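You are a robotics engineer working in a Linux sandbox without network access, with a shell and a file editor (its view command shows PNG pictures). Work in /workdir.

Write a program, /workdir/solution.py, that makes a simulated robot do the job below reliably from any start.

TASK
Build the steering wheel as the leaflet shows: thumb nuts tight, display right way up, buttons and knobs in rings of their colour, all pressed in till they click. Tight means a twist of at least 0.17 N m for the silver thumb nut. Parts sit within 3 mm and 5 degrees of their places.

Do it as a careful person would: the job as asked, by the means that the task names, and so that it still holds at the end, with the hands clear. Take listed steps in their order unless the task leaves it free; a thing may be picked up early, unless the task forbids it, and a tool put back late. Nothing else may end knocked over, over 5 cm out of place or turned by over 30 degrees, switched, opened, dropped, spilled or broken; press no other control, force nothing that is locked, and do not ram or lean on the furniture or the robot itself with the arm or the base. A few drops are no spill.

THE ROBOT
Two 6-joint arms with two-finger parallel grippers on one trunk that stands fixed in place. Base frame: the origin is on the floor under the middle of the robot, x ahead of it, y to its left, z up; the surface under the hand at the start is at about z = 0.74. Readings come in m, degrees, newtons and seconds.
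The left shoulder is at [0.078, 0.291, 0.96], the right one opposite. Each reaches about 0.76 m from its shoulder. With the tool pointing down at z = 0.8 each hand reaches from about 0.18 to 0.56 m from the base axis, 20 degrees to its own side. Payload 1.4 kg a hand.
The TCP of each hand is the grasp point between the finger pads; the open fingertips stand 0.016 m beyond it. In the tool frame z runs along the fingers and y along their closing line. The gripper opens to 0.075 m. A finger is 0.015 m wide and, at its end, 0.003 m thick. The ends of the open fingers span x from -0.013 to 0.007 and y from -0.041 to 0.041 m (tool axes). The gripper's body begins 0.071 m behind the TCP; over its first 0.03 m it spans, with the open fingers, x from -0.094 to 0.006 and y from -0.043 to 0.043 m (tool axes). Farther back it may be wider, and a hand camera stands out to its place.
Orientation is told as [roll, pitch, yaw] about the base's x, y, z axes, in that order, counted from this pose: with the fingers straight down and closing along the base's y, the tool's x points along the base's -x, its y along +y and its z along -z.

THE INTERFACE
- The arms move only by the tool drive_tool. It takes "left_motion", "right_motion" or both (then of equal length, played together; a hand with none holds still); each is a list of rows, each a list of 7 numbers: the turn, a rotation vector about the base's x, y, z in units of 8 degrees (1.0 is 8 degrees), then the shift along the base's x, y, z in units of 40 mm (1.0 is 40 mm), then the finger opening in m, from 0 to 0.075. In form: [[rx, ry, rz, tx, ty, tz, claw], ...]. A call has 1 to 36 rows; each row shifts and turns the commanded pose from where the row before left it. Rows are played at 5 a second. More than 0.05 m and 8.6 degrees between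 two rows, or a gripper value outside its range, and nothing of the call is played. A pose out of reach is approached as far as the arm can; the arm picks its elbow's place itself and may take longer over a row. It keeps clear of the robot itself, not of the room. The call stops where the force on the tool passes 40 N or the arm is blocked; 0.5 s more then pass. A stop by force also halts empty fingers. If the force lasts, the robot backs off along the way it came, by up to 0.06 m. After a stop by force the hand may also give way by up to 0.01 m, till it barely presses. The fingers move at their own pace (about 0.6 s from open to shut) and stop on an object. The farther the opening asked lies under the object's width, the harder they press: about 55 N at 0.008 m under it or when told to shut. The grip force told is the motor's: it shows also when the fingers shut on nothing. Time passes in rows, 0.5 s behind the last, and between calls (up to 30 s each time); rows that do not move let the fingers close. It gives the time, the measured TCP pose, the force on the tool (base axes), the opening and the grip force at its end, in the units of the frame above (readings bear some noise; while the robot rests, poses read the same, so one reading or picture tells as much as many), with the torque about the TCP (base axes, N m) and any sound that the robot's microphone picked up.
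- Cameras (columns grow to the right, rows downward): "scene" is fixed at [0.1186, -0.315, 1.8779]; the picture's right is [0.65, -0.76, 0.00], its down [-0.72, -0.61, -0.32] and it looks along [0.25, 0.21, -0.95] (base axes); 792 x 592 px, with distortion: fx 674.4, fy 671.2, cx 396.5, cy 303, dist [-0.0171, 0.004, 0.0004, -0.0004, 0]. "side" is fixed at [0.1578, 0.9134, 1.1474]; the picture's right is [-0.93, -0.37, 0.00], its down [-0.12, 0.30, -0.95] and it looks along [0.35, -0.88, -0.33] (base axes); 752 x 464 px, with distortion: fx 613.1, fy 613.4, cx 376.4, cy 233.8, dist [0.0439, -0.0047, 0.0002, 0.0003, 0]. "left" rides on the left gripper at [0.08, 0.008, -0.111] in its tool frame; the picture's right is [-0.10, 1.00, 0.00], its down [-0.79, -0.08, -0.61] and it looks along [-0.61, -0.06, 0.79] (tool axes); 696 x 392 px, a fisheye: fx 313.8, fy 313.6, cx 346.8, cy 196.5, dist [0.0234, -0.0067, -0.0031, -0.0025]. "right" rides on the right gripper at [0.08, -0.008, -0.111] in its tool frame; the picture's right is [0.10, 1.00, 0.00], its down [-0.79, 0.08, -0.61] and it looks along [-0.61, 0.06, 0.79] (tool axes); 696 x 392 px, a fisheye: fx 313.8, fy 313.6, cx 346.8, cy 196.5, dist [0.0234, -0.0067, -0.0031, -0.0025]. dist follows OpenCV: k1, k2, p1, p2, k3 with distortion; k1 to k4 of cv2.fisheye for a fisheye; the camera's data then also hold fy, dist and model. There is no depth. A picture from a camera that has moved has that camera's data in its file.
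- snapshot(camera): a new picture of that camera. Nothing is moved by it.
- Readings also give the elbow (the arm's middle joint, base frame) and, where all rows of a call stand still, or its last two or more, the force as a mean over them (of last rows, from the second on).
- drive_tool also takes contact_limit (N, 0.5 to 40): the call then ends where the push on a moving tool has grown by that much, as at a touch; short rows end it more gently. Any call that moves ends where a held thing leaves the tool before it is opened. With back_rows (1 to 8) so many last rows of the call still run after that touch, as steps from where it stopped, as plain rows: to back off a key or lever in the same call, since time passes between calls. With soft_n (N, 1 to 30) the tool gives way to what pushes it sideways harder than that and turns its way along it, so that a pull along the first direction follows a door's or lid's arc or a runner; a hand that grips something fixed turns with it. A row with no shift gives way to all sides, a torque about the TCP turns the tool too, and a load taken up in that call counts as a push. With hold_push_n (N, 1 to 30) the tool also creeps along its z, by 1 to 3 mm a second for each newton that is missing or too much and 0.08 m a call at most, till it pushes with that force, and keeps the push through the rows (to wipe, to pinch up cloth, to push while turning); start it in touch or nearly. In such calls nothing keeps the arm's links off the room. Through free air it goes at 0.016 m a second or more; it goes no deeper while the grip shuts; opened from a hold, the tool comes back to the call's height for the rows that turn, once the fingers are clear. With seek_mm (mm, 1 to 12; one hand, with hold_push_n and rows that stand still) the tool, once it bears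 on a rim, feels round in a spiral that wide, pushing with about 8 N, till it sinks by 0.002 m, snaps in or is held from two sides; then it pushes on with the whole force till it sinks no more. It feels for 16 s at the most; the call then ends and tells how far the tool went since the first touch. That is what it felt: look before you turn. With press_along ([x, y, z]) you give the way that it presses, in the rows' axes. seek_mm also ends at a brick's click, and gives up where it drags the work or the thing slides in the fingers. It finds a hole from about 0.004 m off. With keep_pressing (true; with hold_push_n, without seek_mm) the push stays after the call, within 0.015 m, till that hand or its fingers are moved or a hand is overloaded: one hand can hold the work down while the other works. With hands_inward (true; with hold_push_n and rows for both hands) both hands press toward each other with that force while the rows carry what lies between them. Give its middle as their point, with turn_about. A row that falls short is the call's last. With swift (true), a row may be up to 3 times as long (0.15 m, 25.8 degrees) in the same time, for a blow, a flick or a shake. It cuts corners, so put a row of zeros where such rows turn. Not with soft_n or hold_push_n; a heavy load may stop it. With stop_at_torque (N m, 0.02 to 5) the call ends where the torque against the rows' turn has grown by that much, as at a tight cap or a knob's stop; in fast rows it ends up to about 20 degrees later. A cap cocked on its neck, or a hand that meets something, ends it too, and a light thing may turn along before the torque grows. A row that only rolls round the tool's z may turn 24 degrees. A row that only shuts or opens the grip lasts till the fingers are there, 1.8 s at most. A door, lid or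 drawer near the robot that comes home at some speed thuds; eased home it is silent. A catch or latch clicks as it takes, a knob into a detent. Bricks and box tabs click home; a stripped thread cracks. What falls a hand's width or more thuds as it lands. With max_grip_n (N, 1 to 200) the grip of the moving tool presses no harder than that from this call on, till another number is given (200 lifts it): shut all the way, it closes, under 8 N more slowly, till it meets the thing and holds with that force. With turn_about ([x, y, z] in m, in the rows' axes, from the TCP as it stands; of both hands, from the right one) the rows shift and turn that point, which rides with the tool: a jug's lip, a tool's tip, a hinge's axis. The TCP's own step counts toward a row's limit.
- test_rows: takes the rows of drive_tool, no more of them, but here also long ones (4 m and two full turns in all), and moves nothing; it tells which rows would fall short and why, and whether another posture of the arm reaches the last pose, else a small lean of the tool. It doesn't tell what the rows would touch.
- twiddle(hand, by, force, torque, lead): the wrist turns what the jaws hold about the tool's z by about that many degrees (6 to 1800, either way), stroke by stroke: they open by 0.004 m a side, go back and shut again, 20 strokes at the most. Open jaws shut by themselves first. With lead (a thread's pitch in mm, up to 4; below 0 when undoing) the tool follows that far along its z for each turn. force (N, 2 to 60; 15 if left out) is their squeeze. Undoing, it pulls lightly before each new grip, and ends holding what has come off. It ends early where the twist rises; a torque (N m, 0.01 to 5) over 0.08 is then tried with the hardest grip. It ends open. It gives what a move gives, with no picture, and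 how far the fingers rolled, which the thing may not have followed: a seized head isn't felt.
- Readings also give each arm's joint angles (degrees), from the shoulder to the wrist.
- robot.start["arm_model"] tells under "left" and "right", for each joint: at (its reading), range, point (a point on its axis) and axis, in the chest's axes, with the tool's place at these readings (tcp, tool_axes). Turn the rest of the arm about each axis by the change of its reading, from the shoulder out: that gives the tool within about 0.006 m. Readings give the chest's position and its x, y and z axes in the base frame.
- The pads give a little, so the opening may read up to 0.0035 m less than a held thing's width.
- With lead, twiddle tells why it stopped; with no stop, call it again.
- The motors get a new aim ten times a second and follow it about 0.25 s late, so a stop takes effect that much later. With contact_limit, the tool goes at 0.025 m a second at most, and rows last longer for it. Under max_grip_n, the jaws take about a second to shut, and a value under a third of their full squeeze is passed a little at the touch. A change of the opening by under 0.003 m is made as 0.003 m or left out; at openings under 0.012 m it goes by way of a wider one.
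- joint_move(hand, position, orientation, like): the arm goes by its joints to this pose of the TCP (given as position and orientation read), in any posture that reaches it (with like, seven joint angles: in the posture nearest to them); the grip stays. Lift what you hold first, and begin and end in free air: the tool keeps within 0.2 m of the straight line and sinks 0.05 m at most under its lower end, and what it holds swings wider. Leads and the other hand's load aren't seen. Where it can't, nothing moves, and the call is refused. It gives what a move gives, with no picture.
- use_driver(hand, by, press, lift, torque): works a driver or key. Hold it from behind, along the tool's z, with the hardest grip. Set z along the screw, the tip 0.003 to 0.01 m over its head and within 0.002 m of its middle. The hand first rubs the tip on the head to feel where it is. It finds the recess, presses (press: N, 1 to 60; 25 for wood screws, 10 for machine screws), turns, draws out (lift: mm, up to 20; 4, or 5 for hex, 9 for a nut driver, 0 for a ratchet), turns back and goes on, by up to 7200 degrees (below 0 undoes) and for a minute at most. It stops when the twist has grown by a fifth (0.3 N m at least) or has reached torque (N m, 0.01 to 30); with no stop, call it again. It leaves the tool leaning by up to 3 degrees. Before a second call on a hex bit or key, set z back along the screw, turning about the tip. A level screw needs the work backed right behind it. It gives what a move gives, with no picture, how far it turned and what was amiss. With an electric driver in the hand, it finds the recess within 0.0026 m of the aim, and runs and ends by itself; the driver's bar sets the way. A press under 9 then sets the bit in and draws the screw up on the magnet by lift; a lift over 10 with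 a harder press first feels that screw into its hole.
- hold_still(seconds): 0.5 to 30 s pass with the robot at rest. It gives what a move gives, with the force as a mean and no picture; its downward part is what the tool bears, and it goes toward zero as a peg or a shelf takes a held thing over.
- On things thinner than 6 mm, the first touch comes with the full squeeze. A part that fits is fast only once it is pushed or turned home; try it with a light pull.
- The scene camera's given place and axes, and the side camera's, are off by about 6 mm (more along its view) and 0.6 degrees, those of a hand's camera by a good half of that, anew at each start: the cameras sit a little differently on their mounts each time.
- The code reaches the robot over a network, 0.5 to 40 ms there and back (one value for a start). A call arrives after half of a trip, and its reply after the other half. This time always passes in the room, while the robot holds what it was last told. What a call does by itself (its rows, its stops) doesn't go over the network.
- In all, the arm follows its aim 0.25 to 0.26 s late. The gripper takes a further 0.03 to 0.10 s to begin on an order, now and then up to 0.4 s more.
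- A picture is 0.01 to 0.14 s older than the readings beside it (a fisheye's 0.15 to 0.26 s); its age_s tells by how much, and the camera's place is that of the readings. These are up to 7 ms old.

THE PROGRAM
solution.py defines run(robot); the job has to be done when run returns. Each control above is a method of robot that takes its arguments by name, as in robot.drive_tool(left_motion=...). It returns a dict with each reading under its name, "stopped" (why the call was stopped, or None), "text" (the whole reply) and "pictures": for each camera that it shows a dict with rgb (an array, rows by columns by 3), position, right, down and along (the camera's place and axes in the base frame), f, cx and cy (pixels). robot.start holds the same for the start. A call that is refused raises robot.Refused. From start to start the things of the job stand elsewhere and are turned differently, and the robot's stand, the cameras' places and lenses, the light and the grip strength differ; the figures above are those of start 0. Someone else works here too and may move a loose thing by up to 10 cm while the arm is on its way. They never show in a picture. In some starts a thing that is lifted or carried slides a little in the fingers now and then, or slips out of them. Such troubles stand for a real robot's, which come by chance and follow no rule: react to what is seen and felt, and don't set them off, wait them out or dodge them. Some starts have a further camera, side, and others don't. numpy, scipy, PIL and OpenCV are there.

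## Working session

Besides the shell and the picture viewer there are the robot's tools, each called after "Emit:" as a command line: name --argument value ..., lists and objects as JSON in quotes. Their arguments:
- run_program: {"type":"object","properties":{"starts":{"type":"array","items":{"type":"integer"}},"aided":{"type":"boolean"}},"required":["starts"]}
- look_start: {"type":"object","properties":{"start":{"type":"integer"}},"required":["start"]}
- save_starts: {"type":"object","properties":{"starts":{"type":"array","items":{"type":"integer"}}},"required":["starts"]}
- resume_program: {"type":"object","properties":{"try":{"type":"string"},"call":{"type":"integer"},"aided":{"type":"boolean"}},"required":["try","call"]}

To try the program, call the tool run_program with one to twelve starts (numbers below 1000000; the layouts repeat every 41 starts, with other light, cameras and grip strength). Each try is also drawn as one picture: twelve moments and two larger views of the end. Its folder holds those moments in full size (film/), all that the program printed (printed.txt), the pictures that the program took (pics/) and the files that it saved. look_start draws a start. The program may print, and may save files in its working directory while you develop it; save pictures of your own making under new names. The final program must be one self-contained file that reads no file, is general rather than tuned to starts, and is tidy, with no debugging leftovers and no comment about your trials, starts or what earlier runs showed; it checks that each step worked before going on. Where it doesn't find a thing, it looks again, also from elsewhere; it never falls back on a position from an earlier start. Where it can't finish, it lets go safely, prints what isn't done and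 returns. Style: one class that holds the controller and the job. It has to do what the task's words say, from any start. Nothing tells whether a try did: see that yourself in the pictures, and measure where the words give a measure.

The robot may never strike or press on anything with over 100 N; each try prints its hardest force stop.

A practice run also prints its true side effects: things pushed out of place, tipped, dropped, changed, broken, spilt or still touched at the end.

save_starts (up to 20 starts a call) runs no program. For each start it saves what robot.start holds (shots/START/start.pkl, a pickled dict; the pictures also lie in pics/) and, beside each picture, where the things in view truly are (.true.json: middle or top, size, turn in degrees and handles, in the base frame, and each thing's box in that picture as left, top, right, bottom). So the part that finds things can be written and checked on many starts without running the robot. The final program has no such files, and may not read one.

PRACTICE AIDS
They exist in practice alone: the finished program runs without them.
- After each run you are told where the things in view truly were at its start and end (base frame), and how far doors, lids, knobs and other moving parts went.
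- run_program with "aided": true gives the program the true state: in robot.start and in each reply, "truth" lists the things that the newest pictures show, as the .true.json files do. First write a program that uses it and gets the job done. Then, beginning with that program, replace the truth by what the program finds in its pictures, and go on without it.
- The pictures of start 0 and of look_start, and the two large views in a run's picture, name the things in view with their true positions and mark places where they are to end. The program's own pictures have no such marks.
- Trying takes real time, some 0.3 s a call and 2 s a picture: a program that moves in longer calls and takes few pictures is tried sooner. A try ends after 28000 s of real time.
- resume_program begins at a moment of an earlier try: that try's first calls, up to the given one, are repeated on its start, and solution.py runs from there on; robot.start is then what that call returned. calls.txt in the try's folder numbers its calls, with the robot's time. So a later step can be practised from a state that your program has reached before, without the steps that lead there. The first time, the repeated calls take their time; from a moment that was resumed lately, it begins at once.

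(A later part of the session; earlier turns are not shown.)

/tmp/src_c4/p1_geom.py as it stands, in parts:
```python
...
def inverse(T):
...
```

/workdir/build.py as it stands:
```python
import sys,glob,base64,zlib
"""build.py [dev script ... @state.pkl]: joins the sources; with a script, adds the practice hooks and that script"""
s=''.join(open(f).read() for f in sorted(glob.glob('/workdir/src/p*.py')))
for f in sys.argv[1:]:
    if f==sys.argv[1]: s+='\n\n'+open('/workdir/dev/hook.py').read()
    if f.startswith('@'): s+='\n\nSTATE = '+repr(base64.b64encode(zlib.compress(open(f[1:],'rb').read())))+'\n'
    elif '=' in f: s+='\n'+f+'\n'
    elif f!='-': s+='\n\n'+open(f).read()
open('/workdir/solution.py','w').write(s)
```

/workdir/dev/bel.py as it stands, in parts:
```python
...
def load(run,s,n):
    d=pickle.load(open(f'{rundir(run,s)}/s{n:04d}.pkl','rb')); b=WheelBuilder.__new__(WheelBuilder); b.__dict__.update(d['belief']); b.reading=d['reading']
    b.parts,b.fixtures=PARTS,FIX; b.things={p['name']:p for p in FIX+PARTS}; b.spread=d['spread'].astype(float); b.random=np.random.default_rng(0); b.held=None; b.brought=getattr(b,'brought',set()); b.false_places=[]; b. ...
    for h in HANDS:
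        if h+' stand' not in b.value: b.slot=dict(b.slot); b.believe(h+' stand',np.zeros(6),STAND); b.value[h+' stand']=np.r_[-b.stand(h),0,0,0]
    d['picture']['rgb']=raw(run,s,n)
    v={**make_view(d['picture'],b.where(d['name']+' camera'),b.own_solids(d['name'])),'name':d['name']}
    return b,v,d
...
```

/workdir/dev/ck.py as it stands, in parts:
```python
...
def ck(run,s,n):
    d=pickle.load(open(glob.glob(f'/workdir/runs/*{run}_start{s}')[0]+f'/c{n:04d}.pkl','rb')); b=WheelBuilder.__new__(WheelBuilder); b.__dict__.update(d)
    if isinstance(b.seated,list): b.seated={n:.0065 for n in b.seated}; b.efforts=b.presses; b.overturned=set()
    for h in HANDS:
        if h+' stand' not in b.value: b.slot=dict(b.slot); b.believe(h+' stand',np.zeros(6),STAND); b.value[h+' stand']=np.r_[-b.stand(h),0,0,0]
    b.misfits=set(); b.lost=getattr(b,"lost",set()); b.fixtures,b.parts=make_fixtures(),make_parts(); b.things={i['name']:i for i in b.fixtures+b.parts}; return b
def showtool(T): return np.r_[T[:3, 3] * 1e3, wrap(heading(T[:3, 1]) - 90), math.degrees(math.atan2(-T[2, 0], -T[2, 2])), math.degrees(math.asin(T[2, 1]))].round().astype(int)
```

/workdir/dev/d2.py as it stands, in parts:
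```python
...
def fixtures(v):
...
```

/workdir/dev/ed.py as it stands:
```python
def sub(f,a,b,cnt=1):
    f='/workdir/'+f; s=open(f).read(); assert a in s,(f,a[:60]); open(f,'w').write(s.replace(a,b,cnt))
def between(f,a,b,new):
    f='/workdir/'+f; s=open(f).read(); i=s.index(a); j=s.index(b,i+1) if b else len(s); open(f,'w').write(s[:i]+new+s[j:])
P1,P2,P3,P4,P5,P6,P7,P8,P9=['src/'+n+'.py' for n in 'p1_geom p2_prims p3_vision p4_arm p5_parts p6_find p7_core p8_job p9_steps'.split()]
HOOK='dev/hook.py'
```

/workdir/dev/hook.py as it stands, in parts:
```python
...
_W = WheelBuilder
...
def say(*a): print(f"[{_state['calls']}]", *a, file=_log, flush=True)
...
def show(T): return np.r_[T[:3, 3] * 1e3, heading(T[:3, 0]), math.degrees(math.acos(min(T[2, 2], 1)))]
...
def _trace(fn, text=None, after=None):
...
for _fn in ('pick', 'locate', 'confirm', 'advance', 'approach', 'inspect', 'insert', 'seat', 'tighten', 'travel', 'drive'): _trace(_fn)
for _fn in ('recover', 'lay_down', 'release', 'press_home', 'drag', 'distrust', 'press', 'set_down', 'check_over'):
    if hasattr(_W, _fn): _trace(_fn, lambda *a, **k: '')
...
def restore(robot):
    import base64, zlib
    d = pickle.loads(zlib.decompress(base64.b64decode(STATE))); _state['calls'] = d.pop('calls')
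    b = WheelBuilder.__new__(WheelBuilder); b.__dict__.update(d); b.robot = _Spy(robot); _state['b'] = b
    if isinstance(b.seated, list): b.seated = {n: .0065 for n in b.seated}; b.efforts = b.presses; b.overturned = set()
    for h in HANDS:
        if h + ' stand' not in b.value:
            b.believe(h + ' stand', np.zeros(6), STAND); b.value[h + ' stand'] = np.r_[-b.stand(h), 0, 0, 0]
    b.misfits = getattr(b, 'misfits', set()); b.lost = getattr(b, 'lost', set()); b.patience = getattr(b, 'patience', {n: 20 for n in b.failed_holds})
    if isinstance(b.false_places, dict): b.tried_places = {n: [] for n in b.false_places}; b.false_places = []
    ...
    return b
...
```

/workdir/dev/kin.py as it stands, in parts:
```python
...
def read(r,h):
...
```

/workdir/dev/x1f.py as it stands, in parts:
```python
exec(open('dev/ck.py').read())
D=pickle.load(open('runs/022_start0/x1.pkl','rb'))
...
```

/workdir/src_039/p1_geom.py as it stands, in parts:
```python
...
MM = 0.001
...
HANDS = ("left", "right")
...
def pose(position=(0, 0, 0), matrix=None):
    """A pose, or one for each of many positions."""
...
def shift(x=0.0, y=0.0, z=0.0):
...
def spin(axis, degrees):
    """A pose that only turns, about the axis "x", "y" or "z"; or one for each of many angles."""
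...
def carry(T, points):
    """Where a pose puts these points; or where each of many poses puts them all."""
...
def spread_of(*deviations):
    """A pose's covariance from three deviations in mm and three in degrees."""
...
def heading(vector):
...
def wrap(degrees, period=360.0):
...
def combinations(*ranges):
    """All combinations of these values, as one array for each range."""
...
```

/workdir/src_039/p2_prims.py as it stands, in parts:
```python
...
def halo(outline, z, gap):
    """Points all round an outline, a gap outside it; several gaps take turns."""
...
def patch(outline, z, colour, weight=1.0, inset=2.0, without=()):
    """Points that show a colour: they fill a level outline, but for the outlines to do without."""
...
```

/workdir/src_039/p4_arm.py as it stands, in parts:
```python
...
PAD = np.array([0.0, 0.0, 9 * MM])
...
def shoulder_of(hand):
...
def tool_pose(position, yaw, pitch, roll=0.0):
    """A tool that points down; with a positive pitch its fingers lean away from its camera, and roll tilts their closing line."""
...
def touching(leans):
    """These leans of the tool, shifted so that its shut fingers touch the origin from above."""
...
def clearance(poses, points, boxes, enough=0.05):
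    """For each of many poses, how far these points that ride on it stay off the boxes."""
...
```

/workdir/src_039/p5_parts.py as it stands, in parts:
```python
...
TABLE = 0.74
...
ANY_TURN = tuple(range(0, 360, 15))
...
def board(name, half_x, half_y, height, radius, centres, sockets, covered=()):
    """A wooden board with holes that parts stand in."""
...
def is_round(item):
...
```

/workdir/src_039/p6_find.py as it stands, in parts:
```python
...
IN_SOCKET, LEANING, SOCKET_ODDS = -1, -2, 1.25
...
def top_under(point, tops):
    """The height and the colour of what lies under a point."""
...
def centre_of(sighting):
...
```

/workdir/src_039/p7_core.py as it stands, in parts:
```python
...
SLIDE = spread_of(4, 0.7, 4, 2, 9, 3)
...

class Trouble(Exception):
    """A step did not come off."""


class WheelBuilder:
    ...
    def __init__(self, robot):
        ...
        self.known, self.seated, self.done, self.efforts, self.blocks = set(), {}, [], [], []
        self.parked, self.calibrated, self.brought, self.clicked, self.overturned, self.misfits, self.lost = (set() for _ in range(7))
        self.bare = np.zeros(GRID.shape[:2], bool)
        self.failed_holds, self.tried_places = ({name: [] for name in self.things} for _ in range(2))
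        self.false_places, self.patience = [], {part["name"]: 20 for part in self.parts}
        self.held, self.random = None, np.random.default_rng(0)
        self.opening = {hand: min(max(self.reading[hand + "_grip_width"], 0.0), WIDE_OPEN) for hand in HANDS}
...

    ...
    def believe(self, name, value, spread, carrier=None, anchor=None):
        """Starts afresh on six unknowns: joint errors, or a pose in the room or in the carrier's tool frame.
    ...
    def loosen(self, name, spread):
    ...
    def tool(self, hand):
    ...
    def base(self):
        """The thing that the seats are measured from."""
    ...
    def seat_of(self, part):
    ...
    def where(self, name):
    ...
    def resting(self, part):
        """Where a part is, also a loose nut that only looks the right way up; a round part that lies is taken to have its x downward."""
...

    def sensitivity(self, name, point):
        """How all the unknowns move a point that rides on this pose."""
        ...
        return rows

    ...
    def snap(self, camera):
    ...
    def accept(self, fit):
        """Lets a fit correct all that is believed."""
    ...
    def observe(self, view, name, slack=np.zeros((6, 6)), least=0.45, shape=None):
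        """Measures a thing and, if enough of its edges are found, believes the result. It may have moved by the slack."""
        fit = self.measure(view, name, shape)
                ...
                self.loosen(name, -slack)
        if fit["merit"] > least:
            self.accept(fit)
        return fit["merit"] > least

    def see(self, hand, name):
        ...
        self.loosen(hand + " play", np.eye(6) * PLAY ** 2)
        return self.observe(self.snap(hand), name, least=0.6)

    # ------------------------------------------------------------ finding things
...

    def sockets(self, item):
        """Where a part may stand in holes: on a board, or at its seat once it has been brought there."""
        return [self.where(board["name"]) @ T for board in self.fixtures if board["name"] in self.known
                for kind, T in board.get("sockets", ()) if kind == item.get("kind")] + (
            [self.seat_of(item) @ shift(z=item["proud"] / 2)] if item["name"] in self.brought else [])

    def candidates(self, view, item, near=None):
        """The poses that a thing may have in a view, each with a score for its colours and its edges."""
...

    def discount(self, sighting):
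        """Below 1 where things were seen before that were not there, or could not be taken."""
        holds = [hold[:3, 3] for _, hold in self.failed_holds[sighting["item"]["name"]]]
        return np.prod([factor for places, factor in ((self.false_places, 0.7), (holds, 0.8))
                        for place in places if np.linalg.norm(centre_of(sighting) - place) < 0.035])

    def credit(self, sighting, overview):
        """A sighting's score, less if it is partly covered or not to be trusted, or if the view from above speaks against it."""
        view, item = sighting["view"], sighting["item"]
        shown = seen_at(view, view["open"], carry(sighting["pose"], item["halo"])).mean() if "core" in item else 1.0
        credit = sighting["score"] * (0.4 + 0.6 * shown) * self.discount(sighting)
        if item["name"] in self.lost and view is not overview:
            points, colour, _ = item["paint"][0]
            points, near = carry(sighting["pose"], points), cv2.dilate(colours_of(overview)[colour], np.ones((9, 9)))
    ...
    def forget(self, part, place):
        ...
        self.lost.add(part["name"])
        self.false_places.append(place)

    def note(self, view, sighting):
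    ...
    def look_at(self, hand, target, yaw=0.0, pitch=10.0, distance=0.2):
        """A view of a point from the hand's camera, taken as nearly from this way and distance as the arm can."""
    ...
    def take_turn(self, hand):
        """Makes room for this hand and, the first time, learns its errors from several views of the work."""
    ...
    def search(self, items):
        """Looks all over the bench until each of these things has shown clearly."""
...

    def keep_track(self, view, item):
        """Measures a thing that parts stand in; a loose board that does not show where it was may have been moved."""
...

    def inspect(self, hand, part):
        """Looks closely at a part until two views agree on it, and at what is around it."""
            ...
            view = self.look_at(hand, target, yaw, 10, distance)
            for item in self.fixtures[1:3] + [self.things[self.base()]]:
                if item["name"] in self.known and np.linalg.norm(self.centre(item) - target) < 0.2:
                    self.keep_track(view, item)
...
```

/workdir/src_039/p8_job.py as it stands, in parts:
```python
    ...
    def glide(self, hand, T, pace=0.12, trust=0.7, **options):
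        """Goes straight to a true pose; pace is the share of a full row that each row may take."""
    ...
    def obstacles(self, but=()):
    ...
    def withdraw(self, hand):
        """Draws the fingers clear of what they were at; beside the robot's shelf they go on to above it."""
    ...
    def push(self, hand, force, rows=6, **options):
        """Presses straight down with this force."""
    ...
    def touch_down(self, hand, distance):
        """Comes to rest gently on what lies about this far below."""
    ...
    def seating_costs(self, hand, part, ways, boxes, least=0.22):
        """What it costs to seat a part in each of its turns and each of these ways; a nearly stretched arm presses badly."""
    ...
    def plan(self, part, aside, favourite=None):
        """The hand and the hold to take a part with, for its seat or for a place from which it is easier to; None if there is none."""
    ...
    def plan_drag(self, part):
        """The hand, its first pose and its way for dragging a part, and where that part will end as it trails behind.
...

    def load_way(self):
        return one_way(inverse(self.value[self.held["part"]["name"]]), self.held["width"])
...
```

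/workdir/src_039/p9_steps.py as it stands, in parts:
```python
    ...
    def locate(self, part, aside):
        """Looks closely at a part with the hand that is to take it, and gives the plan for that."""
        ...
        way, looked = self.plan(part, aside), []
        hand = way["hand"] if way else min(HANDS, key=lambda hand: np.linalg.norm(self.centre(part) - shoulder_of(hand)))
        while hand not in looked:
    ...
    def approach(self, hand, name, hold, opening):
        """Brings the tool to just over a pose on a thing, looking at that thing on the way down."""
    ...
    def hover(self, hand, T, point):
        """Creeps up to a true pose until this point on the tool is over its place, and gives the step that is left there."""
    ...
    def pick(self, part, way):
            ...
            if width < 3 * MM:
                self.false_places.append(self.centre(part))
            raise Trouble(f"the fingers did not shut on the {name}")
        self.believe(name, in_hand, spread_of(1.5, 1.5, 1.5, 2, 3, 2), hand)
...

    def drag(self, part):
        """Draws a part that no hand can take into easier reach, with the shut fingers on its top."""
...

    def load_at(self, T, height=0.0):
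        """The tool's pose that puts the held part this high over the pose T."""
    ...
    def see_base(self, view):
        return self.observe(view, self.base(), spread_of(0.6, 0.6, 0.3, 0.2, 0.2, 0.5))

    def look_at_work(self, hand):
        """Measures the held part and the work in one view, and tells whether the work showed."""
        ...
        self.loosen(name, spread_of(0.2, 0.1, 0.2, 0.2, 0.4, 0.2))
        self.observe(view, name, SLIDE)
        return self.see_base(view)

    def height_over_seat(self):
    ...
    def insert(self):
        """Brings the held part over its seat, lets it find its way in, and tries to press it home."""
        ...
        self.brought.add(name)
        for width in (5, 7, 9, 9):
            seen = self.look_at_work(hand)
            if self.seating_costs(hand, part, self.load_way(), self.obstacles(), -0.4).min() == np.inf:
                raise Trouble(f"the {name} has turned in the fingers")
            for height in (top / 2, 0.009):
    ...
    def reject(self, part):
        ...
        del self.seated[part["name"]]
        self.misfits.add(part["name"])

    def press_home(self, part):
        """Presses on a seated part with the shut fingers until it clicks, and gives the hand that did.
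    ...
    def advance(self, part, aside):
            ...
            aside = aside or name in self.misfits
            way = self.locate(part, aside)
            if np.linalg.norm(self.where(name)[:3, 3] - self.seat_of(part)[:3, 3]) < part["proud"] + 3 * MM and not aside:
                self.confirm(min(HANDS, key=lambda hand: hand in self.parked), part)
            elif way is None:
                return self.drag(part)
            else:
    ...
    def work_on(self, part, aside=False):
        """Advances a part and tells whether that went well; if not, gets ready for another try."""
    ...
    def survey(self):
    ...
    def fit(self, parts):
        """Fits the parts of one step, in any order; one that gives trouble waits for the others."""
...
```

```bash
cd /workdir; cat > /tmp/e1.py <<'E'
import sys; sys.path.insert(0,'dev')
from ed import *
sub(P7,'''        self.parked, self.calibrated, self.brought, self.clicked, self.overturned, self.misfits, self.lost = (set() for _ in range(7))
''','''        self.parked, self.calibrated, self.brought, self.clicked = set(), set(), set(), set()
        self.overturned, self.misfits, self.lost, self.drawn = set(), set(), set(), set()
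''')
sub(P7,'''        self.false_places, self.patience = [], {part["name"]: 20 for part in self.parts}
''','''        self.false_places, self.empty_places = [], []
        self.patience, self.unseated = dict.fromkeys(self.things, 20), dict.fromkeys(self.things, 0)
''')
sub(P7,'''class Trouble(Exception):''','''def count_near(places, point):
    return sum(np.linalg.norm(place - point) < 0.035 for place in places)


class Trouble(Exception):''')
between(P7,'''    def discount(self, sighting):''','''    def credit(self''','''    def discount(self, sighting):
        """Below 1 where the fingers have failed before, unless the thing shows plainly, and for a part that has proved not to sit."""
        name, centre = sighting["item"]["name"], centre_of(sighting)
        holds = [hold[:3, 3] for _, hold in self.failed_holds[name]]
        failures = 0.7 ** count_near(self.false_places, centre) * 0.8 ** count_near(holds, centre)
        unseated = min(self.unseated[name], 2) * (sighting["rest"] == IN_SOCKET)
        return failures ** np.clip((0.95 - sighting["score"]) / 0.3, 0.15, 1.0) * 0.75 ** unseated

''')
sub(P7,'''        credit = sighting["score"] * (0.4 + 0.6 * shown) * self.discount(sighting)
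''','''        credit = sighting["score"] * (0.4 + 0.6 * shown) * self.discount(sighting)
        credit *= 0.7 ** count_near(self.empty_places, centre_of(sighting))
''')
sub(P7,'''        self.false_places.append(place)
''','''        self.empty_places.append(place)
''')
sub(P7,'''        """Measures a thing and, if enough of its edges are found, believes the result. It may have moved by the slack."""''',
'''        """Measures a thing, which may have moved by the slack. If enough of it shows, believes the result and gives its merit."""''')
sub(P7,'''        if fit["merit"] > least:
            self.accept(fit)
        return fit["merit"] > least
''','''        if fit["merit"] <= least:
            return 0.0
        self.accept(fit)
        return fit["merit"]
''')
sub(P7,'''        return self.observe(self.snap(hand), name, least=0.6)
''','''        return self.observe(self.snap(hand), name, least=0.6) > 0
''')
between(P7,'''    def keep_track(self''','''    def inspect(self''','''    def riders(self, board):
        """The names of the parts on a board."""
        top = [(self.where(board["name"]), board["top"])]
        loose = self.known - {*self.seated, *(item["name"] for item in self.fixtures)}
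        return [name for name in sorted(loose) if top_under(self.where(name)[:3, 3], top)[0] > TABLE]

    def take_along(self, names, move):
        for name in names:
            self.value[name] = move @ self.value[name]

    def keep_track(self, view, item):
        """Measures a thing that parts stand in; a loose board that does not show where it was may have been moved, and they with it."""
        if not self.observe(view, item["name"], least=0.6) and "sockets" in item:
            T, riders = self.where(item["name"]), self.riders(item)
            options = [option for option in self.candidates(view, item, (T[:3, 3], 0.1)) if option["pose"][:3, 0] @ T[:3, 0] > 0.5]
            best = max(options, key=lambda option: option["score"], default=None)
            if best and min(best["score"], best["share"]) > 0.6:
                self.note(view, best)
                self.take_along(riders, self.where(item["name"]) @ inverse(T))

''')
sub(P8,'''    def load_way(self):''','''    def plan_draw(self, part):
        """For a part far off on a board that has not been drawn nearer yet: that board, the hand, its first pose and its way."""
        hand = self.nearer_hand(part)
        inward = (shoulder_of(hand) - self.centre(part)) * (1, 1, 0)
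        boards = [board for board in self.boards() if board["name"] not in self.drawn and part["name"] in self.riders(board)]
        if not boards or np.linalg.norm(inward) < 0.58:
            return None
        board, (outline, height, _) = boards[0], boards[0]["top"]
        T, around = self.where(board["name"]), self.obstacles([board["name"], *self.riders(board)])
        moves = spin("z", heading(inward) + np.array([0, 20, -20, 40, -40]))[:, :3, 0] * 0.032
        moves = moves[clearance(pose(moves) @ T, halo(outline, height / 2, 0), around) > 2 * MM]
        if not len(moves):
            return None
        spots = carry(T, patch(outline, height, "wood", inset=15)[0])
        leans = touching(tool_pose((0, 0, 0), *combinations(ANY_TURN, range(0, 41, 10))))
        way = {"poses": leans, "widths": np.zeros(len(leans))}
        costs = np.maximum(self.costs(hand, pose(spots), way, self.obstacles([board["name"]]), 0.0),
                           self.costs(hand, pose(spots + moves[0]), way, around, 0.0))
        costs += leans[:, 2, 2] + 4 * np.linalg.norm(spots - self.centre(part), axis=1)[:, None]
        spot, lean = np.unravel_index(costs.argmin(), costs.shape)
        return (board, hand, pose(spots[spot]) @ leans[lean], moves[0]) if costs.min() < np.inf else None

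    def load_way(self):''')
sub(P7,'''    def sockets(self, item):
        """Where a part may stand in holes: on a board, or at its seat once it has been brought there."""
        return [self.where(board["name"]) @ T for board in self.fixtures if board["name"] in self.known
                for kind, T in board.get("sockets", ()) if kind == item.get("kind")] + (
            [self.seat_of(item) @ shift(z=item["proud"] / 2)] if item["name"] in self.brought else [])
''','''    def boards(self):
        return [item for item in self.fixtures if "sockets" in item and item["name"] in self.known]

    def sockets(self, item):
        """Where a part may stand in holes: on a board, or at its seat once it has been brought there."""
        places = [self.where(board["name"]) @ T for board in self.boards() for kind, T in board["sockets"] if kind == item.get("kind")]
        return places + ([self.seat_of(item) @ shift(z=item["proud"] / 2)] if item["name"] in self.brought else [])
''')
sub(P7,'''            for item in self.fixtures[1:3] + [self.things[self.base()]]:
                if item["name"] in self.known and np.linalg.norm(self.centre(item) - target) < 0.2:''','''            for item in self.boards() + [self.things[self.base()]]:
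                if np.linalg.norm(self.centre(item) - target) < 0.2:''')
sub(P7,'''    def sensitivity(self''','''    def nearer_hand(self, item):
        return min(HANDS, key=lambda hand: np.linalg.norm(self.centre(item) - shoulder_of(hand)))

    def sensitivity(self''')
sub(P9,'''min(HANDS, key=lambda hand: np.linalg.norm(self.centre(part) - shoulder_of(hand)))''','''self.nearer_hand(part)''')
between(P9,'''    def drag(self, part):''','''    def load_at(self''','''    def slide(self, item, hand, start, move, force):
        """Slides a thing over the bench, with the shut fingers bearing on its top."""
        on_it = inverse(self.resting(item)) @ start
        self.take_turn(hand)
        above = self.approach(hand, item["name"], on_it, 0.0)
        self.hover(hand, shift(z=5 * MM) @ above(0.0), PAD)
        self.touch_down(hand, 0.005)
        self.push(hand, force)
        self.glide(hand, pose(move) @ self.tool(hand), 0.1, 1.0, hold_push_n=force, press_along=[0, 0, -1])
        self.withdraw(hand)

    def drag(self, part):
        """Draws a part that no hand can take into easier reach."""
        hand, start, move, end = self.plan_drag(part)
        self.slide(part, hand, start, 1.15 * move, 5)
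        self.believe(part["name"], end, spread_of(20, 20, 3, 5, 5, 20))

    def draw(self, board, hand, start, move):
        """Draws a board a little nearer, with all that is on it."""
        self.drawn.add(board["name"])
        self.slide(board, hand, start, move, 14)
        self.take_along([board["name"], *self.riders(board)], pose(move))
        self.loosen(board["name"], spread_of(8, 8, 0, 0, 0, 4))

''')
sub(P9,'''        return self.observe(view, self.base(), spread_of(0.6, 0.6, 0.3, 0.2, 0.2, 0.5))
''','''        return self.observe(view, self.base(), spread_of(0.6, 0.6, 0.3, 0.2, 0.2, 0.5)) > 0
''')
sub(P9,'''        self.observe(view, name, SLIDE)
        return self.see_base(view)
''','''        self.held["merit"] = self.observe(view, name, SLIDE)
        return self.see_base(view)
''')
sub(P9,'''        for width in (5, 7, 9, 9):
            seen = self.look_at_work(hand)
            if self.seating_costs(hand, part, self.load_way(), self.obstacles(), -0.4).min() == np.inf:
''','''        self.unseated[name], merits = 0, []
        for width in (5, 7, 9, 9):
            seen = self.look_at_work(hand)
            merits.append(self.held["merit"])
            faded = is_round(part) and merits[-1] < merits[0] - 0.3
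            if faded or self.seating_costs(hand, part, self.load_way(), self.obstacles(), -0.4).min() == np.inf:
''')
sub(P9,'''        self.false_places.append(self.centre(part))
        raise Trouble(f"the {name} does not sit at its seat")''','''        self.unseated[name] += 1
        raise Trouble(f"the {name} does not sit at its seat")''')
sub(P9,'''        self.misfits.add(part["name"])
''','''        self.misfits.add(part["name"])
        self.unseated[part["name"]] += 1
''')
sub(P9,'''            way = self.locate(part, aside)
''','''            way = self.locate(part, aside)
            drawing = self.plan_draw(part) if way is None or way["cost"] > 3.0 else None
''')
sub(P9,'''            elif way is None:
                return self.drag(part)''','''            elif drawing:
                return self.draw(*drawing)
            elif way is None:
                return self.drag(part)''')
sub(HOOK,"""for _fn in ('recover',""","""_trace('plan_draw', after=lambda b, r, p: r and f"{r[0]['name']} {r[1]} tool {showtool(r[2]).round().astype(int)} move {r[3] * 1e3} board {show(b.where(r[0]['name']))}")
for _fn in ('draw', 'recover',""")
sub(HOOK,"""    b.misfits = getattr(b, 'misfits', set());""","""    b.drawn, b.empty_places, b.unseated = getattr(b, 'drawn', set()), getattr(b, 'empty_places', []), getattr(b, 'unseated', {n: 0 for n in b.failed_holds})
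    b.misfits = getattr(b, 'misfits', set());""")
sub('dev/ck.py',"    b.misfits=set();","    b.drawn, b.empty_places, b.unseated = getattr(b, 'drawn', set()), getattr(b, 'empty_places', []), getattr(b, 'unseated', {n: 0 for n in b.failed_holds})\n    b.misfits=set();")
sub('dev/bel.py',"b.misfits=set()","b.misfits=set(); b.drawn=set(); b.empty_places=[]; b.unseated={n:0 for n in b.things}")
E
python /tmp/e1.py; python build.py; cat dev/core.py | head -20; cat dev/smoke.py | cut -c1-200; ls dev/worlds | head -50 | tr '\n' ' '
```

```text
import pickle,sys
import glob
exec(compile(''.join(open(f).read() for f in sorted(glob.glob('/workdir/src/p*.py'))),'src','exec'))
from sheet import sheet,bright
DOWN=np.diag([-1.,1.,-1.])
def read(r,h): return pose(r[h+'_position'],Rotation.from_euler('xyz',r[h+'_orientation'],degrees=True).as_matrix()@DOWN)
def gripper(w,g=0.0):
    S=[]
    for s in (1,-1):
        h=w*500
        P=[(7,0,16),(-4,0,16),(7,2.5,16),(-4,2.5,16),(7,0,-62),(7,30,-62),(-75,0,-62),(-75,28,-62)]
        S.append(solid([(x,s*(y+h),z) for x,y,z in P]))
    S.append(prism(rectangle(-94,12,-70,70),-90,-56))
    return S
def hview(l,camera=None):
    p=l['pic']; C=told_camera(p); U,_,V=np.linalg.svd(C[:3,:3]); C[:3,:3]=U@V
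    if l['cam'] not in HANDS: return make_view(p,C)
    T=read(l['read'],l['cam'])
    if camera is not None: T=camera@inverse(C)@T; C=camera
    return make_view(p,C,screens_of(gripper(l['read'][l['cam']+'_grip_width']),T))
"""runs the job against a perfect stand-in robot without pictures"""
import sys,os,pickle,glob,json,time
os.makedirs('/tmp/smoke',exist_ok=True); os.chdir('/tmp/smoke')
exec(compile(''.join(open(f).read() for f in sorted(glob.glob('/workdir/src/p*.py')))+'\n'+open('/workdir/dev/hook.py').read(),'src','exec'))
PICS=False
def truth(s):
    seen={}
    for f in sorted(glob.glob(f'/workdir/shots/{s}/pics/*.true.json')):
        d=json.load(open(f))
        for t in (d if isinstance(d,list) else d['things']): seen[(t['name'],tuple(t['centre']))]=t
    return list(seen.values())
class Fake:
    class Refused(Exception): pass
    def __init__(s,st): s.start=st; s.T={h:told_tool(st,h) for h in HANDS}; s.w={h:.075 for h in HANDS}; s.t=0; s.b=None; s.n=0; s.worst=9
    def drive_tool(s,**k):
        h='left' if 'left_motion' in k else 'right'; m=3 if k.get('swift') else 1; r={'stopped':None}
        assert 1<=len(k[h+'_motion'])<=36
        for row in k[h+'_motion']:
            row=np.array(row); assert np.linalg.norm(row[:3])*8<8.6*m and np.linalg.norm(row[3:6])*.04<.05*m and 0<=row[6]<=.075,row
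            s.T[h]=nudge(s.T[h],np.r_[row[3:6]*.04,np.radians(row[:3]*8)]); s.w[h]=row[6]; s.t+=.2
            if joint_room(arm_angles(h,s.T[h]))<-1: say('BEYOND',np.degrees(arm_angles(h,s.T[h])))
        s.t+=.5
        if len(k[h+'_motion'])==3 and not np.any(np.abs(k[h+'_motion'][2][:6])>1e-9) and s.b.pressing: r['heard']='snap'
        for g in HANDS:
            r[g+'_position']=s.T[g][:3,3]; r[g+'_orientation']=Rotation.from_matrix((s.T[g]@TOOL_DOWN)[:3,:3]).as_euler('xyz',degrees=True)
            r[g+'_grip_width']=(.021 if .012<s.w[g]<.02 else s.w[g]) if s.w[g]>0 else s.want; r[g+'_gripper_force']=24; r[g+'_joint angles']=[0,0,0,90+np.degrees(arm_angles(g,s.T[g])[2]),0,0,0]; r[g+'
        r['time']=s.t; s.last=r; return r
    def hold_still(s,seconds): return {k:v for k,v in s.last.items() if k!='heard'}
def world(s,yaw0=180):
    st=pickle.load(open(f'/workdir/shots/{s}/start.pkl','rb')); f=Fake(st); f.want=.02; b=WheelBuilder(f); out,b.bare=pickle.load(open(f'/workdir/dev/worlds/world{s}.pkl','rb')); L=truth(s)
    if 'jig' not in out:
        J={0:(.487,-.043),8:(.44,-.11),12:(.49,-.05),20:(.44,-.14),21:(.44,-.04),24:(.44,.0),33:(.49,-.1),37:(.44,-.1),34:(.49,0)}[s]; out['jig']=shift(*J,TABLE)@spin('z',-90)
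    for n,d in (('rack',shift(0,-.198)),('tray',shift(.31,.01)),('leaflet',shift(0,.195)@b.fixtures[3]['rests'][0])): out.setdefault(n,out['jig']@d)
    for p in b.parts:
        n=p['name']
        if n not in NAMES: continue
        t=[t for t in L if t['name']==NAMES[n][0]][int(n[-1])-1 if 'nut' in n else 0]
        if t['tilt']>30: out[n]=pose(t['centre'])@spin('z',t['yaw']+yaw0)@spin('y',t['tilt'])@shift(z=-.0005)
        else: out[n]=pose(t['centre'])@spin('z',t['yaw'])@pose(-np.array(NAMES[n][1])*MM)
    b.known=set(out)
    for n,P in out.items(): b.believe(n,P,spread_of(1,1,1,1,1,1))
    b.snap=lambda c:{'name':c}; b.observe=lambda *a,**k:True; b.measure=lambda *a,**k:{'merit':1.0}
    b.inspect=lambda h,p:b.look_at(h,b.centre(p)); b.search=lambda items:None
    b.seen_at_seat=lambda h,p:np.r_[0,0,.0065*(p['kind']=='nut' and p['name'] not in b.efforts),0,0,0]; b.height_over_seat=lambda:0.0
    pick=b.pick
    def pick2(p,w):
        f.want=(w['widths'] if 'lying' in w else p['holds']['widths'][0] if not is_round(p) or abs(w['poses'][2,1])<.6 else w['widths'])-.001; pick(p,w)
    b.pick=pick2; f.b=b; b.pressing=False; press=b.press
    def press2(h,n,m): b.pressing=True; press(h,n,m); b.pressing=False
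    b.press=press2; b.touch_down=lambda h,d: b.glide(h,shift(z=-min(d,.012))@b.tool(h))
    return b
if __name__=='__main__':
    for s in sys.argv[1:]:
        _log=open(f'log{s}.txt','w'); _state['fails']={}; t=time.time(); b=world(int(s)); b.run(); print(s,'robot time %.0f'%b.reading['time'],'calls',_state['calls'],'cpu %.0f'%(time.time()-t),flush=
world0.pkl world1.pkl world10.pkl world11.pkl world12.pkl world13.pkl world14.pkl world15.pkl world16.pkl world17.pkl world18.pkl world19.pkl world2.pkl world20.pkl world21.pkl world22.pkl world23.pkl world24.pkl world25.pkl world26.pkl world27.pkl world28.pkl world29.pkl world3.pkl world30.pkl world31.pkl world32.pkl world33.pkl world34.pkl world35.pkl world36.pkl world37.pkl world38.pkl world39.pkl world4.pkl world40.pkl world5.pkl world6.pkl world7.pkl world8.pkl world9.pkl 
```

```bash
cd /workdir/dev; cat > t10.py <<'E'
from ck import *
import time,re
for run,s in (('039',245),('039',243),('039',244),('034',76),('035',84),('034',72),('039',221)):
    log=open(glob.glob(f'/workdir/runs/*{run}_start{s}')[0]+'/log.txt').read()
    n=int(re.search(r'\[(\d+)\] ==== display',log).group(1))
    b=ck(run,s,n); p=b.things['display']; t=time.time(); w=b.plan(p,False); t1=time.time(); r=b.plan_draw(p); t2=time.time()
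    h=b.nearer_hand(p); out=(b.centre(p)-shoulder_of(h))[:2]
    print(run,s,n,'d%.0f'%(np.linalg.norm(out)*1e3),'rel yaw %.0f'%wrap(heading(b.where('display')[:3,0])-heading(np.r_[out,0])),'cost',w and round(w['cost'],2),'riders',b.riders(b.things['tray']),'%.1fs %.1fs'%(t1-t,t2-t1))
    if r:
        print('   ',r[1],showtool(r[2]),'on board',(carry(inverse(b.where('tray'))@r[2],PAD)*1e3).round(),'move',(r[3]*1e3).round())
        b.take_along(['tray',*b.riders(r[0])],pose(r[3])); w=b.plan(p,False)
        Q=w['poses']; line=abs(Q[:3,1])
        print('    then cost %.2f'%w['cost'],showtool(b.resting(p)@Q),'rough' if 'lying' not in w else 'own','along %.0f up %.0f'%(math.degrees(math.asin(line[0])),math.degrees(math.asin(line[2]))))
E
python t10.py
```

```text
039 245 997 d654 rel yaw -77 cost 5.22 riders ['display'] 0.3s 0.2s
    right [ 659 -412  768  -15   30    0] on board [ 49. -10.  21.] move [-31.   6.   0.]
    then cost 3.02 [ 669 -412  774  -80   44   12] own along 8 up 12
039 243 951 d652 rel yaw -75 cost 5.94 riders ['display'] 0.2s 0.2s
    right [ 614 -488  768  -15   30    0] on board [ 48. -34.  21.] move [-30.  10.   0.]
    then cost 4.12 [ 648 -489  773  -85   44   14] own along 8 up 14
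039 244 993 d642 rel yaw -67 cost 5.27 riders ['display', 'left grip'] 0.2s 0.3s
    right [ 642 -347  768    0   30    0] on board [ 25. -10.  21.] move [-32.   3.   0.]
    then cost 3.55 [ 664 -360  774  -65   40   12] own along 8 up 12
034 76 479 d648 rel yaw -58 cost 3.55 riders ['display'] 1.8s 0.3s
    right [ 649 -352  768    0   30    0] on board [ 25. -10.  21.] move [-32.   3.   0.]
    then cost 3.05 [ 660 -333  769  -60   44    4] rough along 3 up 4
035 84 1100 d585 rel yaw -100 cost 3.17 riders ['display'] 1.7s 0.2s
    right [ 596 -381  768  -15   20    0] on board [72. -9. 20.] move [-27. -17.   0.]
    then cost 3.15 [ 612 -399  773 -108    0   12] rough along 0 up 12
034 72 881 d587 rel yaw -67 cost 2.05 riders ['display'] 1.8s 0.4s
    right [ 602 -345  768    0   20    0] on board [49. -9. 20.] move [-32.   2.   0.]
    then cost 1.92 [ 614 -341  774  -72   24    8] own along 0 up 8
039 221 941 d547 rel yaw -88 cost 2.74 riders ['display'] 1.8s 0.0s
```

```bash
cd /workdir; sed -i 's/np.linalg.norm(inward) < 0.58/np.linalg.norm(inward) < 0.61/' src/p8_job.py; cat > dev/dr1.py <<'E'
def _build(self):
    self.survey()
    tray = self.things['tray']
    for n in self.riders(tray):
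        if 'knob' in n: self.work_on(self.things[n], aside=True)
    part = self.things['display']
    for _ in range(4):
        say('TRAY', show(self.where('tray')), 'display', show(self.where('display')))
        self.work_on(part, aside=True)
        if self.tried_places['display']: break
    self.look_at(self.nearer_hand(tray), self.centre(tray), 0, 20, 0.3)
    self.keep_track(self.snap(self.nearer_hand(tray)), tray)
    say('TRAY', show(self.where('tray')), 'display', show(self.where('display')))
_W.build = _build
E
python build.py dev/dr1.py MAXFAIL=10 MAXCALLS=400
```

```text
(no output)
```

Emit:
run_program --starts '[117,120,121,122,161,163]' --aided true

```text
start 117: the program ran to its end; ended at 147 s after 68 calls; force stops 0; side effects: none; picture: runs/040_start117/film.png
truly, at the start (base frame, m): shift paddle bar middle [0.464, 0.352, 0.764], turned -111.0 degrees; wheel spacer middle [0.374, -0.354, 0.747], turned -80.0 degrees; steering wheel plate middle [0.65, 0.271, 0.764], turned -98.0 degrees; clamp plate middle [0.472, -0.367, 0.744], turned 103.0 degrees; silver thumb nut middle [0.46, 0.044, 0.746], turned 128.0 degrees; silver thumb nut middle [0.451, -0.037, 0.746], turned -136.0 degrees; silver thumb nut middle [0.442, -0.109, 0.746], turned 42.0 degrees; red push button middle [0.457, 0.12, 0.749], turned -104.0 degrees; yellow push button middle [0.327, 0.21, 0.749], turned -117.0 degrees; white push button middle [0.343, -0.053, 0.749], turned -93.0 degrees; green push button middle [0.335, -0.001, 0.749], turned 69.0 degrees; orange push button middle [0.344, -0.117, 0.749], turned 132.0 degrees; blue push button middle [0.388, 0.029, 0.758], turned -90.0 degrees; purple rotary knob middle [0.478,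 -0.276, 0.751], turned 176.0 degrees; gold rotary knob middle [0.477, -0.451, 0.751], turned -153.0 degrees; dash display middle [0.703, -0.364, 0.756], turned -63.0 degrees
truly, at the end (base frame, m): shift paddle bar middle [0.464, 0.352, 0.764], turned -111.0 degrees; wheel spacer middle [0.374, -0.354, 0.747], turned -80.0 degrees; steering wheel plate middle [0.65, 0.271, 0.764], turned -98.0 degrees; clamp plate middle [0.472, -0.367, 0.744], turned 103.0 degrees; silver thumb nut middle [0.46, 0.044, 0.746], turned 128.0 degrees; silver thumb nut middle [0.451, -0.037, 0.746], turned -136.0 degrees; silver thumb nut middle [0.442, -0.109, 0.746], turned 42.0 degrees; red push button middle [0.457, 0.12, 0.749], turned -104.0 degrees; yellow push button middle [0.327, 0.21, 0.749], turned -117.0 degrees; white push button middle [0.343, -0.053, 0.749], turned -93.0 degrees; green push button middle [0.335, -0.001, 0.749], turned 69.0 degrees; orange push button middle [0.344, -0.117, 0.749], turned 132.0 degrees; blue push button middle [0.388, 0.029, 0.758], turned -90.0 degrees; purple rotary knob middle [0.478, -0.276, 0.751], turned 176.0 degrees; gold rotary knob middle [0.477, -0.451, 0.751], turned -153.0 degrees; dash display middle [0.458, 0.2, 0.752], turned 1.0 degrees
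Not done: paddle bar, spacer, wheel plate, clamp plate, thumb nut 1, thumb nut 2, thumb nut 3, white button, blue button, yellow button, orange button, red button, green button, purple knob, gold knob, display, left grip, right grip.

start 120: the program ran to its end; ended at 248 s after 121 calls; force stops 0; side effects: none; picture: runs/040_start120/film.png
truly, at the start (base frame, m): shift paddle bar middle [0.413, 0.159, 0.764], turned -86.0 degrees; wheel spacer middle [0.679, -0.133, 0.747], turned 36.0 degrees; steering wheel plate middle [0.64, 0.174, 0.764], turned -92.0 degrees; clamp plate middle [0.366, -0.383, 0.744], turned -178.0 degrees; silver thumb nut middle [0.475, -0.082, 0.746], turned 54.0 degrees; silver thumb nut middle [0.468, -0.16, 0.746], turned -69.0 degrees; silver thumb nut middle [0.466, -0.273, 0.746], turned -12.0 degrees; red push button middle [0.421, -0.257, 0.749], turned -92.0 degrees; yellow push button middle [0.333, 0.045, 0.749], turned 172.0 degrees; white push button middle [0.357, -0.318, 0.749], turned 84.0 degrees; green push button middle [0.338, -0.106, 0.749], turned 19.0 degrees; orange push button middle [0.319, -0.168, 0.749], turned -75.0 degrees; blue push button middle [0.388, -0.121, 0.758], turned -90.0 degrees; purple rotary knob middle [0.617, -0.475, 0.755], turned -93.0 degrees; gold rotary knob middle [0.509, -0.578, 0.751], turned 22.0 degrees; dash display middle [0.682, -0.509, 0.756], turned -93.0 degrees
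truly, at the end (base frame, m): shift paddle bar middle [0.413, 0.159, 0.764], turned -86.0 degrees; wheel spacer middle [0.679, -0.133, 0.747], turned 36.0 degrees; steering wheel plate middle [0.64, 0.174, 0.764], turned -92.0 degrees; clamp plate middle [0.366, -0.383, 0.744], turned -178.0 degrees; silver thumb nut middle [0.475, -0.082, 0.746], turned 54.0 degrees; silver thumb nut middle [0.468, -0.16, 0.746], turned -69.0 degrees; silver thumb nut middle [0.466, -0.273, 0.746], turned -12.0 degrees; red push button middle [0.421, -0.257, 0.749], turned -92.0 degrees; yellow push button middle [0.333, 0.045, 0.749], turned 172.0 degrees; white push button middle [0.357, -0.318, 0.749], turned 84.0 degrees; green push button middle [0.338, -0.106, 0.749], turned 19.0 degrees; orange push button middle [0.319, -0.168, 0.749], turned -75.0 degrees; blue push button middle [0.388, -0.121, 0.758], turned -90.0 degrees; purple rotary knob middle [0.543, -0.343, 0.751], turned -76.0 degrees; gold rotary knob middle [0.509, -0.578, 0.751], turned 22.0 degrees; dash display middle [0.74, -0.491, 0.756], turned -67.0 degrees
Trouble: the fingers did not shut on the display.
Trouble: the fingers did not shut on the display.
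Not done: paddle bar, spacer, wheel plate, clamp plate, thumb nut 1, thumb nut 2, thumb nut 3, white button, blue button, yellow button, orange button, red button, green button, purple knob, gold knob, display, left grip, right grip.

start 121: the program ran to its end; ended at 225 s after 109 calls; force stops 0; side effects: none; picture: runs/040_start121/film.png
truly, at the start (base frame, m): shift paddle bar middle [0.45, 0.254, 0.764], turned -82.0 degrees; wheel spacer middle [0.708, -0.09, 0.747], turned 174.0 degrees; steering wheel plate middle [0.646, 0.154, 0.764], turned -96.0 degrees; clamp plate middle [0.38, -0.257, 0.744], turned 170.0 degrees; silver thumb nut middle [0.487, 0.007, 0.746], turned 173.0 degrees; silver thumb nut middle [0.471, -0.042, 0.746], turned -99.0 degrees; silver thumb nut middle [0.467, -0.123, 0.746], turned -36.0 degrees; red push button middle [0.316, -0.06, 0.749], turned -140.0 degrees; yellow push button middle [0.436, 0.102, 0.749], turned -74.0 degrees; white push button middle [0.339, -0.165, 0.749], turned -93.0 degrees; green push button middle [0.388, 0.027, 0.758], turned -90.0 degrees; orange push button middle [0.506, -0.239, 0.749], turned 133.0 degrees; blue push button middle [0.444, 0.03, 0.749], turned -150.0 degrees; purple rotary knob middle [0.467, -0.313, 0.751], turned 126.0 degrees; gold rotary knob middle [0.51, -0.489, 0.751], turned 61.0 degrees; dash display middle [0.698, -0.36, 0.756], turned -73.0 degrees
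truly, at the end (base frame, m): shift paddle bar middle [0.45, 0.254, 0.764], turned -82.0 degrees; wheel spacer middle [0.708, -0.09, 0.747], turned 174.0 degrees; steering wheel plate middle [0.646, 0.154, 0.764], turned -96.0 degrees; clamp plate middle [0.38, -0.257, 0.744], turned 170.0 degrees; silver thumb nut middle [0.487, 0.007, 0.746], turned 173.0 degrees; silver thumb nut middle [0.471, -0.042, 0.746], turned -99.0 degrees; silver thumb nut middle [0.467, -0.123, 0.746], turned -36.0 degrees; red push button middle [0.316, -0.06, 0.749], turned -140.0 degrees; yellow push button middle [0.436, 0.102, 0.749], turned -74.0 degrees; white push button middle [0.339, -0.165, 0.749], turned -93.0 degrees; green push button middle [0.388, 0.027, 0.758], turned -90.0 degrees; orange push button middle [0.506, -0.239, 0.749], turned 133.0 degrees; blue push button middle [0.444, 0.03, 0.749], turned -150.0 degrees; purple rotary knob middle [0.467, -0.313, 0.751], turned 126.0 degrees; gold rotary knob middle [0.51, -0.489, 0.751], turned 61.0 degrees; dash display middle [0.458, -0.231, 0.752], turned -60.0 degrees
Not done: paddle bar, spacer, wheel plate, clamp plate, thumb nut 1, thumb nut 2, thumb nut 3, white button, blue button, yellow button, orange button, red button, green button, purple knob, gold knob, display, left grip, right grip.

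start 122: the program ran to its end; ended at 240 s after 117 calls; force stops 0; side effects: none; picture: runs/040_start122/film.png
truly, at the start (base frame, m): shift paddle bar middle [0.381, 0.287, 0.764], turned -92.0 degrees; wheel spacer middle [0.467, -0.333, 0.747], turned 36.0 degrees; steering wheel plate middle [0.595, 0.311, 0.764], turned -101.0 degrees; clamp plate middle [0.386, -0.475, 0.744], turned 84.0 degrees; silver thumb nut middle [0.472, -0.112, 0.746], turned -104.0 degrees; silver thumb nut middle [0.461, 0.075, 0.746], turned -120.0 degrees; silver thumb nut middle [0.474, -0.236, 0.746], turned -130.0 degrees; red push button middle [0.388, -0.069, 0.758], turned -90.0 degrees; yellow push button middle [0.363, 0.157, 0.749], turned -101.0 degrees; white push button middle [0.43, -0.126, 0.749], turned 79.0 degrees; green push button middle [0.328, 0.063, 0.749], turned -115.0 degrees; orange push button middle [0.413, -0.241, 0.749], turned -73.0 degrees; blue push button middle [0.438, -0.06, 0.749], turned -79.0 degrees; purple rotary knob middle [0.636, -0.397, 0.755], turned -89.0 degrees; gold rotary knob middle [0.542, -0.504, 0.751], turned -52.0 degrees; dash display middle [0.704, -0.425, 0.756], turned -89.0 degrees
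truly, at the end (base frame, m): shift paddle bar middle [0.381, 0.287, 0.764], turned -92.0 degrees; wheel spacer middle [0.467, -0.333, 0.747], turned 36.0 degrees; steering wheel plate middle [0.595, 0.311, 0.764], turned -101.0 degrees; clamp plate middle [0.386, -0.475, 0.744], turned 84.0 degrees; silver thumb nut middle [0.472, -0.112, 0.746], turned -104.0 degrees; silver thumb nut middle [0.461, 0.075, 0.746], turned -120.0 degrees; silver thumb nut middle [0.474, -0.236, 0.746], turned -130.0 degrees; red push button middle [0.388, -0.069, 0.758], turned -90.0 degrees; yellow push button middle [0.363, 0.157, 0.749], turned -101.0 degrees; white push button middle [0.43, -0.126, 0.749], turned 79.0 degrees; green push button middle [0.328, 0.063, 0.749], turned -115.0 degrees; orange push button middle [0.413, -0.241, 0.749], turned -73.0 degrees; blue push button middle [0.438, -0.06, 0.749], turned -79.0 degrees; purple rotary knob middle [0.562, -0.331, 0.751], turned -76.0 degrees; gold rotary knob middle [0.542, -0.504, 0.751], turned -52.0 degrees; dash display middle [0.766, -0.407, 0.756], turned -64.0 degrees
Trouble: the fingers did not shut on the display.
Trouble: the fingers did not shut on the display.
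Not done: paddle bar, spacer, wheel plate, clamp plate, thumb nut 1, thumb nut 2, thumb nut 3, white button, blue button, yellow button, orange button, red button, green button, purple knob, gold knob, display, left grip, right grip.

start 161: the program ran to its end; ended at 319 s after 160 calls; force stops 0; side effects: none; picture: runs/040_start161/film.png
truly, at the start (base frame, m): shift paddle bar middle [0.413, 0.159, 0.764], turned -86.0 degrees; wheel spacer middle [0.679, -0.133, 0.747], turned 36.0 degrees; steering wheel plate middle [0.64, 0.174, 0.764], turned -92.0 degrees; clamp plate middle [0.366, -0.383, 0.744], turned -178.0 degrees; silver thumb nut middle [0.475, -0.082, 0.746], turned 54.0 degrees; silver thumb nut middle [0.468, -0.16, 0.746], turned -69.0 degrees; silver thumb nut middle [0.466, -0.273, 0.746], turned -12.0 degrees; red push button middle [0.421, -0.257, 0.749], turned -92.0 degrees; yellow push button middle [0.333, 0.045, 0.749], turned 172.0 degrees; white push button middle [0.357, -0.318, 0.749], turned 84.0 degrees; green push button middle [0.338, -0.106, 0.749], turned 19.0 degrees; orange push button middle [0.319, -0.168, 0.749], turned -75.0 degrees; blue push button middle [0.388, -0.121, 0.758], turned -90.0 degrees; purple rotary knob middle [0.617, -0.475, 0.755], turned -93.0 degrees; gold rotary knob middle [0.509, -0.578, 0.751], turned 22.0 degrees; dash display middle [0.682, -0.509, 0.756], turned -93.0 degrees
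truly, at the end (base frame, m): shift paddle bar middle [0.413, 0.159, 0.764], turned -86.0 degrees; wheel spacer middle [0.679, -0.133, 0.747], turned 36.0 degrees; steering wheel plate middle [0.64, 0.174, 0.764], turned -92.0 degrees; clamp plate middle [0.366, -0.383, 0.744], turned -178.0 degrees; silver thumb nut middle [0.475, -0.082, 0.746], turned 54.0 degrees; silver thumb nut middle [0.468, -0.16, 0.746], turned -69.0 degrees; silver thumb nut middle [0.466, -0.273, 0.746], turned -12.0 degrees; red push button middle [0.421, -0.257, 0.749], turned -92.0 degrees; yellow push button middle [0.333, 0.045, 0.749], turned 172.0 degrees; white push button middle [0.357, -0.318, 0.749], turned 84.0 degrees; green push button middle [0.338, -0.106, 0.749], turned 19.0 degrees; orange push button middle [0.319, -0.168, 0.749], turned -75.0 degrees; blue push button middle [0.388, -0.121, 0.758], turned -90.0 degrees; purple rotary knob middle [0.402, -0.324, 0.751], turned -68.0 degrees; gold rotary knob middle [0.509, -0.578, 0.751], turned 22.0 degrees; dash display middle [0.696, -0.514, 0.764], turned -75.0 degrees
Trouble: the fingers did not shut on the display.
Trouble: the fingers did not shut on the display.
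Not done: paddle bar, spacer, wheel plate, clamp plate, thumb nut 1, thumb nut 2, thumb nut 3, white button, blue button, yellow button, orange button, red button, green button, purple knob, gold knob, display, left grip, right grip.

start 163: the program ran to its end; ended at 347 s after 156 calls; force stops 0; side effects: none; picture: runs/040_start163/film.png
truly, at the start (base frame, m): shift paddle bar middle [0.381, 0.287, 0.764], turned -92.0 degrees; wheel spacer middle [0.467, -0.333, 0.747], turned 36.0 degrees; steering wheel plate middle [0.595, 0.311, 0.764], turned -101.0 degrees; clamp plate middle [0.386, -0.475, 0.744], turned 84.0 degrees; silver thumb nut middle [0.472, -0.112, 0.746], turned -104.0 degrees; silver thumb nut middle [0.461, 0.075, 0.746], turned -120.0 degrees; silver thumb nut middle [0.474, -0.236, 0.746], turned -130.0 degrees; red push button middle [0.388, -0.069, 0.758], turned -90.0 degrees; yellow push button middle [0.363, 0.157, 0.749], turned -101.0 degrees; white push button middle [0.43, -0.126, 0.749], turned 79.0 degrees; green push button middle [0.328, 0.063, 0.749], turned -115.0 degrees; orange push button middle [0.413, -0.241, 0.749], turned -73.0 degrees; blue push button middle [0.438, -0.06, 0.749], turned -79.0 degrees; purple rotary knob middle [0.636, -0.397, 0.755], turned -89.0 degrees; gold rotary knob middle [0.542, -0.504, 0.751], turned -52.0 degrees; dash display middle [0.704, -0.425, 0.756], turned -89.0 degrees
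truly, at the end (base frame, m): shift paddle bar middle [0.381, 0.287, 0.764], turned -92.0 degrees; wheel spacer middle [0.467, -0.333, 0.747], turned 36.0 degrees; steering wheel plate middle [0.595, 0.311, 0.764], turned -101.0 degrees; clamp plate middle [0.386, -0.475, 0.744], turned 84.0 degrees; silver thumb nut middle [0.472, -0.112, 0.746], turned -104.0 degrees; silver thumb nut middle [0.461, 0.075, 0.746], turned -120.0 degrees; silver thumb nut middle [0.474, -0.236, 0.746], turned -130.0 degrees; red push button middle [0.388, -0.069, 0.758], turned -90.0 degrees; yellow push button middle [0.363, 0.157, 0.749], turned -101.0 degrees; white push button middle [0.444, -0.189, 0.749], turned 179.0 degrees; green push button middle [0.328, 0.063, 0.749], turned -115.0 degrees; orange push button middle [0.413, -0.241, 0.749], turned -73.0 degrees; blue push button middle [0.438, -0.06, 0.749], turned -79.0 degrees; purple rotary knob middle [0.561, -0.327, 0.751], turned -82.0 degrees; gold rotary knob middle [0.542, -0.504, 0.751], turned -52.0 degrees; dash display middle [0.741, -0.422, 0.756], turned -70.0 degrees
Trouble: the fingers did not shut on the display.
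Trouble: the display is not where it was.
Trouble: the fingers did not shut on the display.
Not done: paddle bar, spacer, wheel plate, clamp plate, thumb nut 1, thumb nut 2, thumb nut 3, white button, blue button, yellow button, orange button, red button, green button, purple knob, gold knob, display, left grip, right grip.
```

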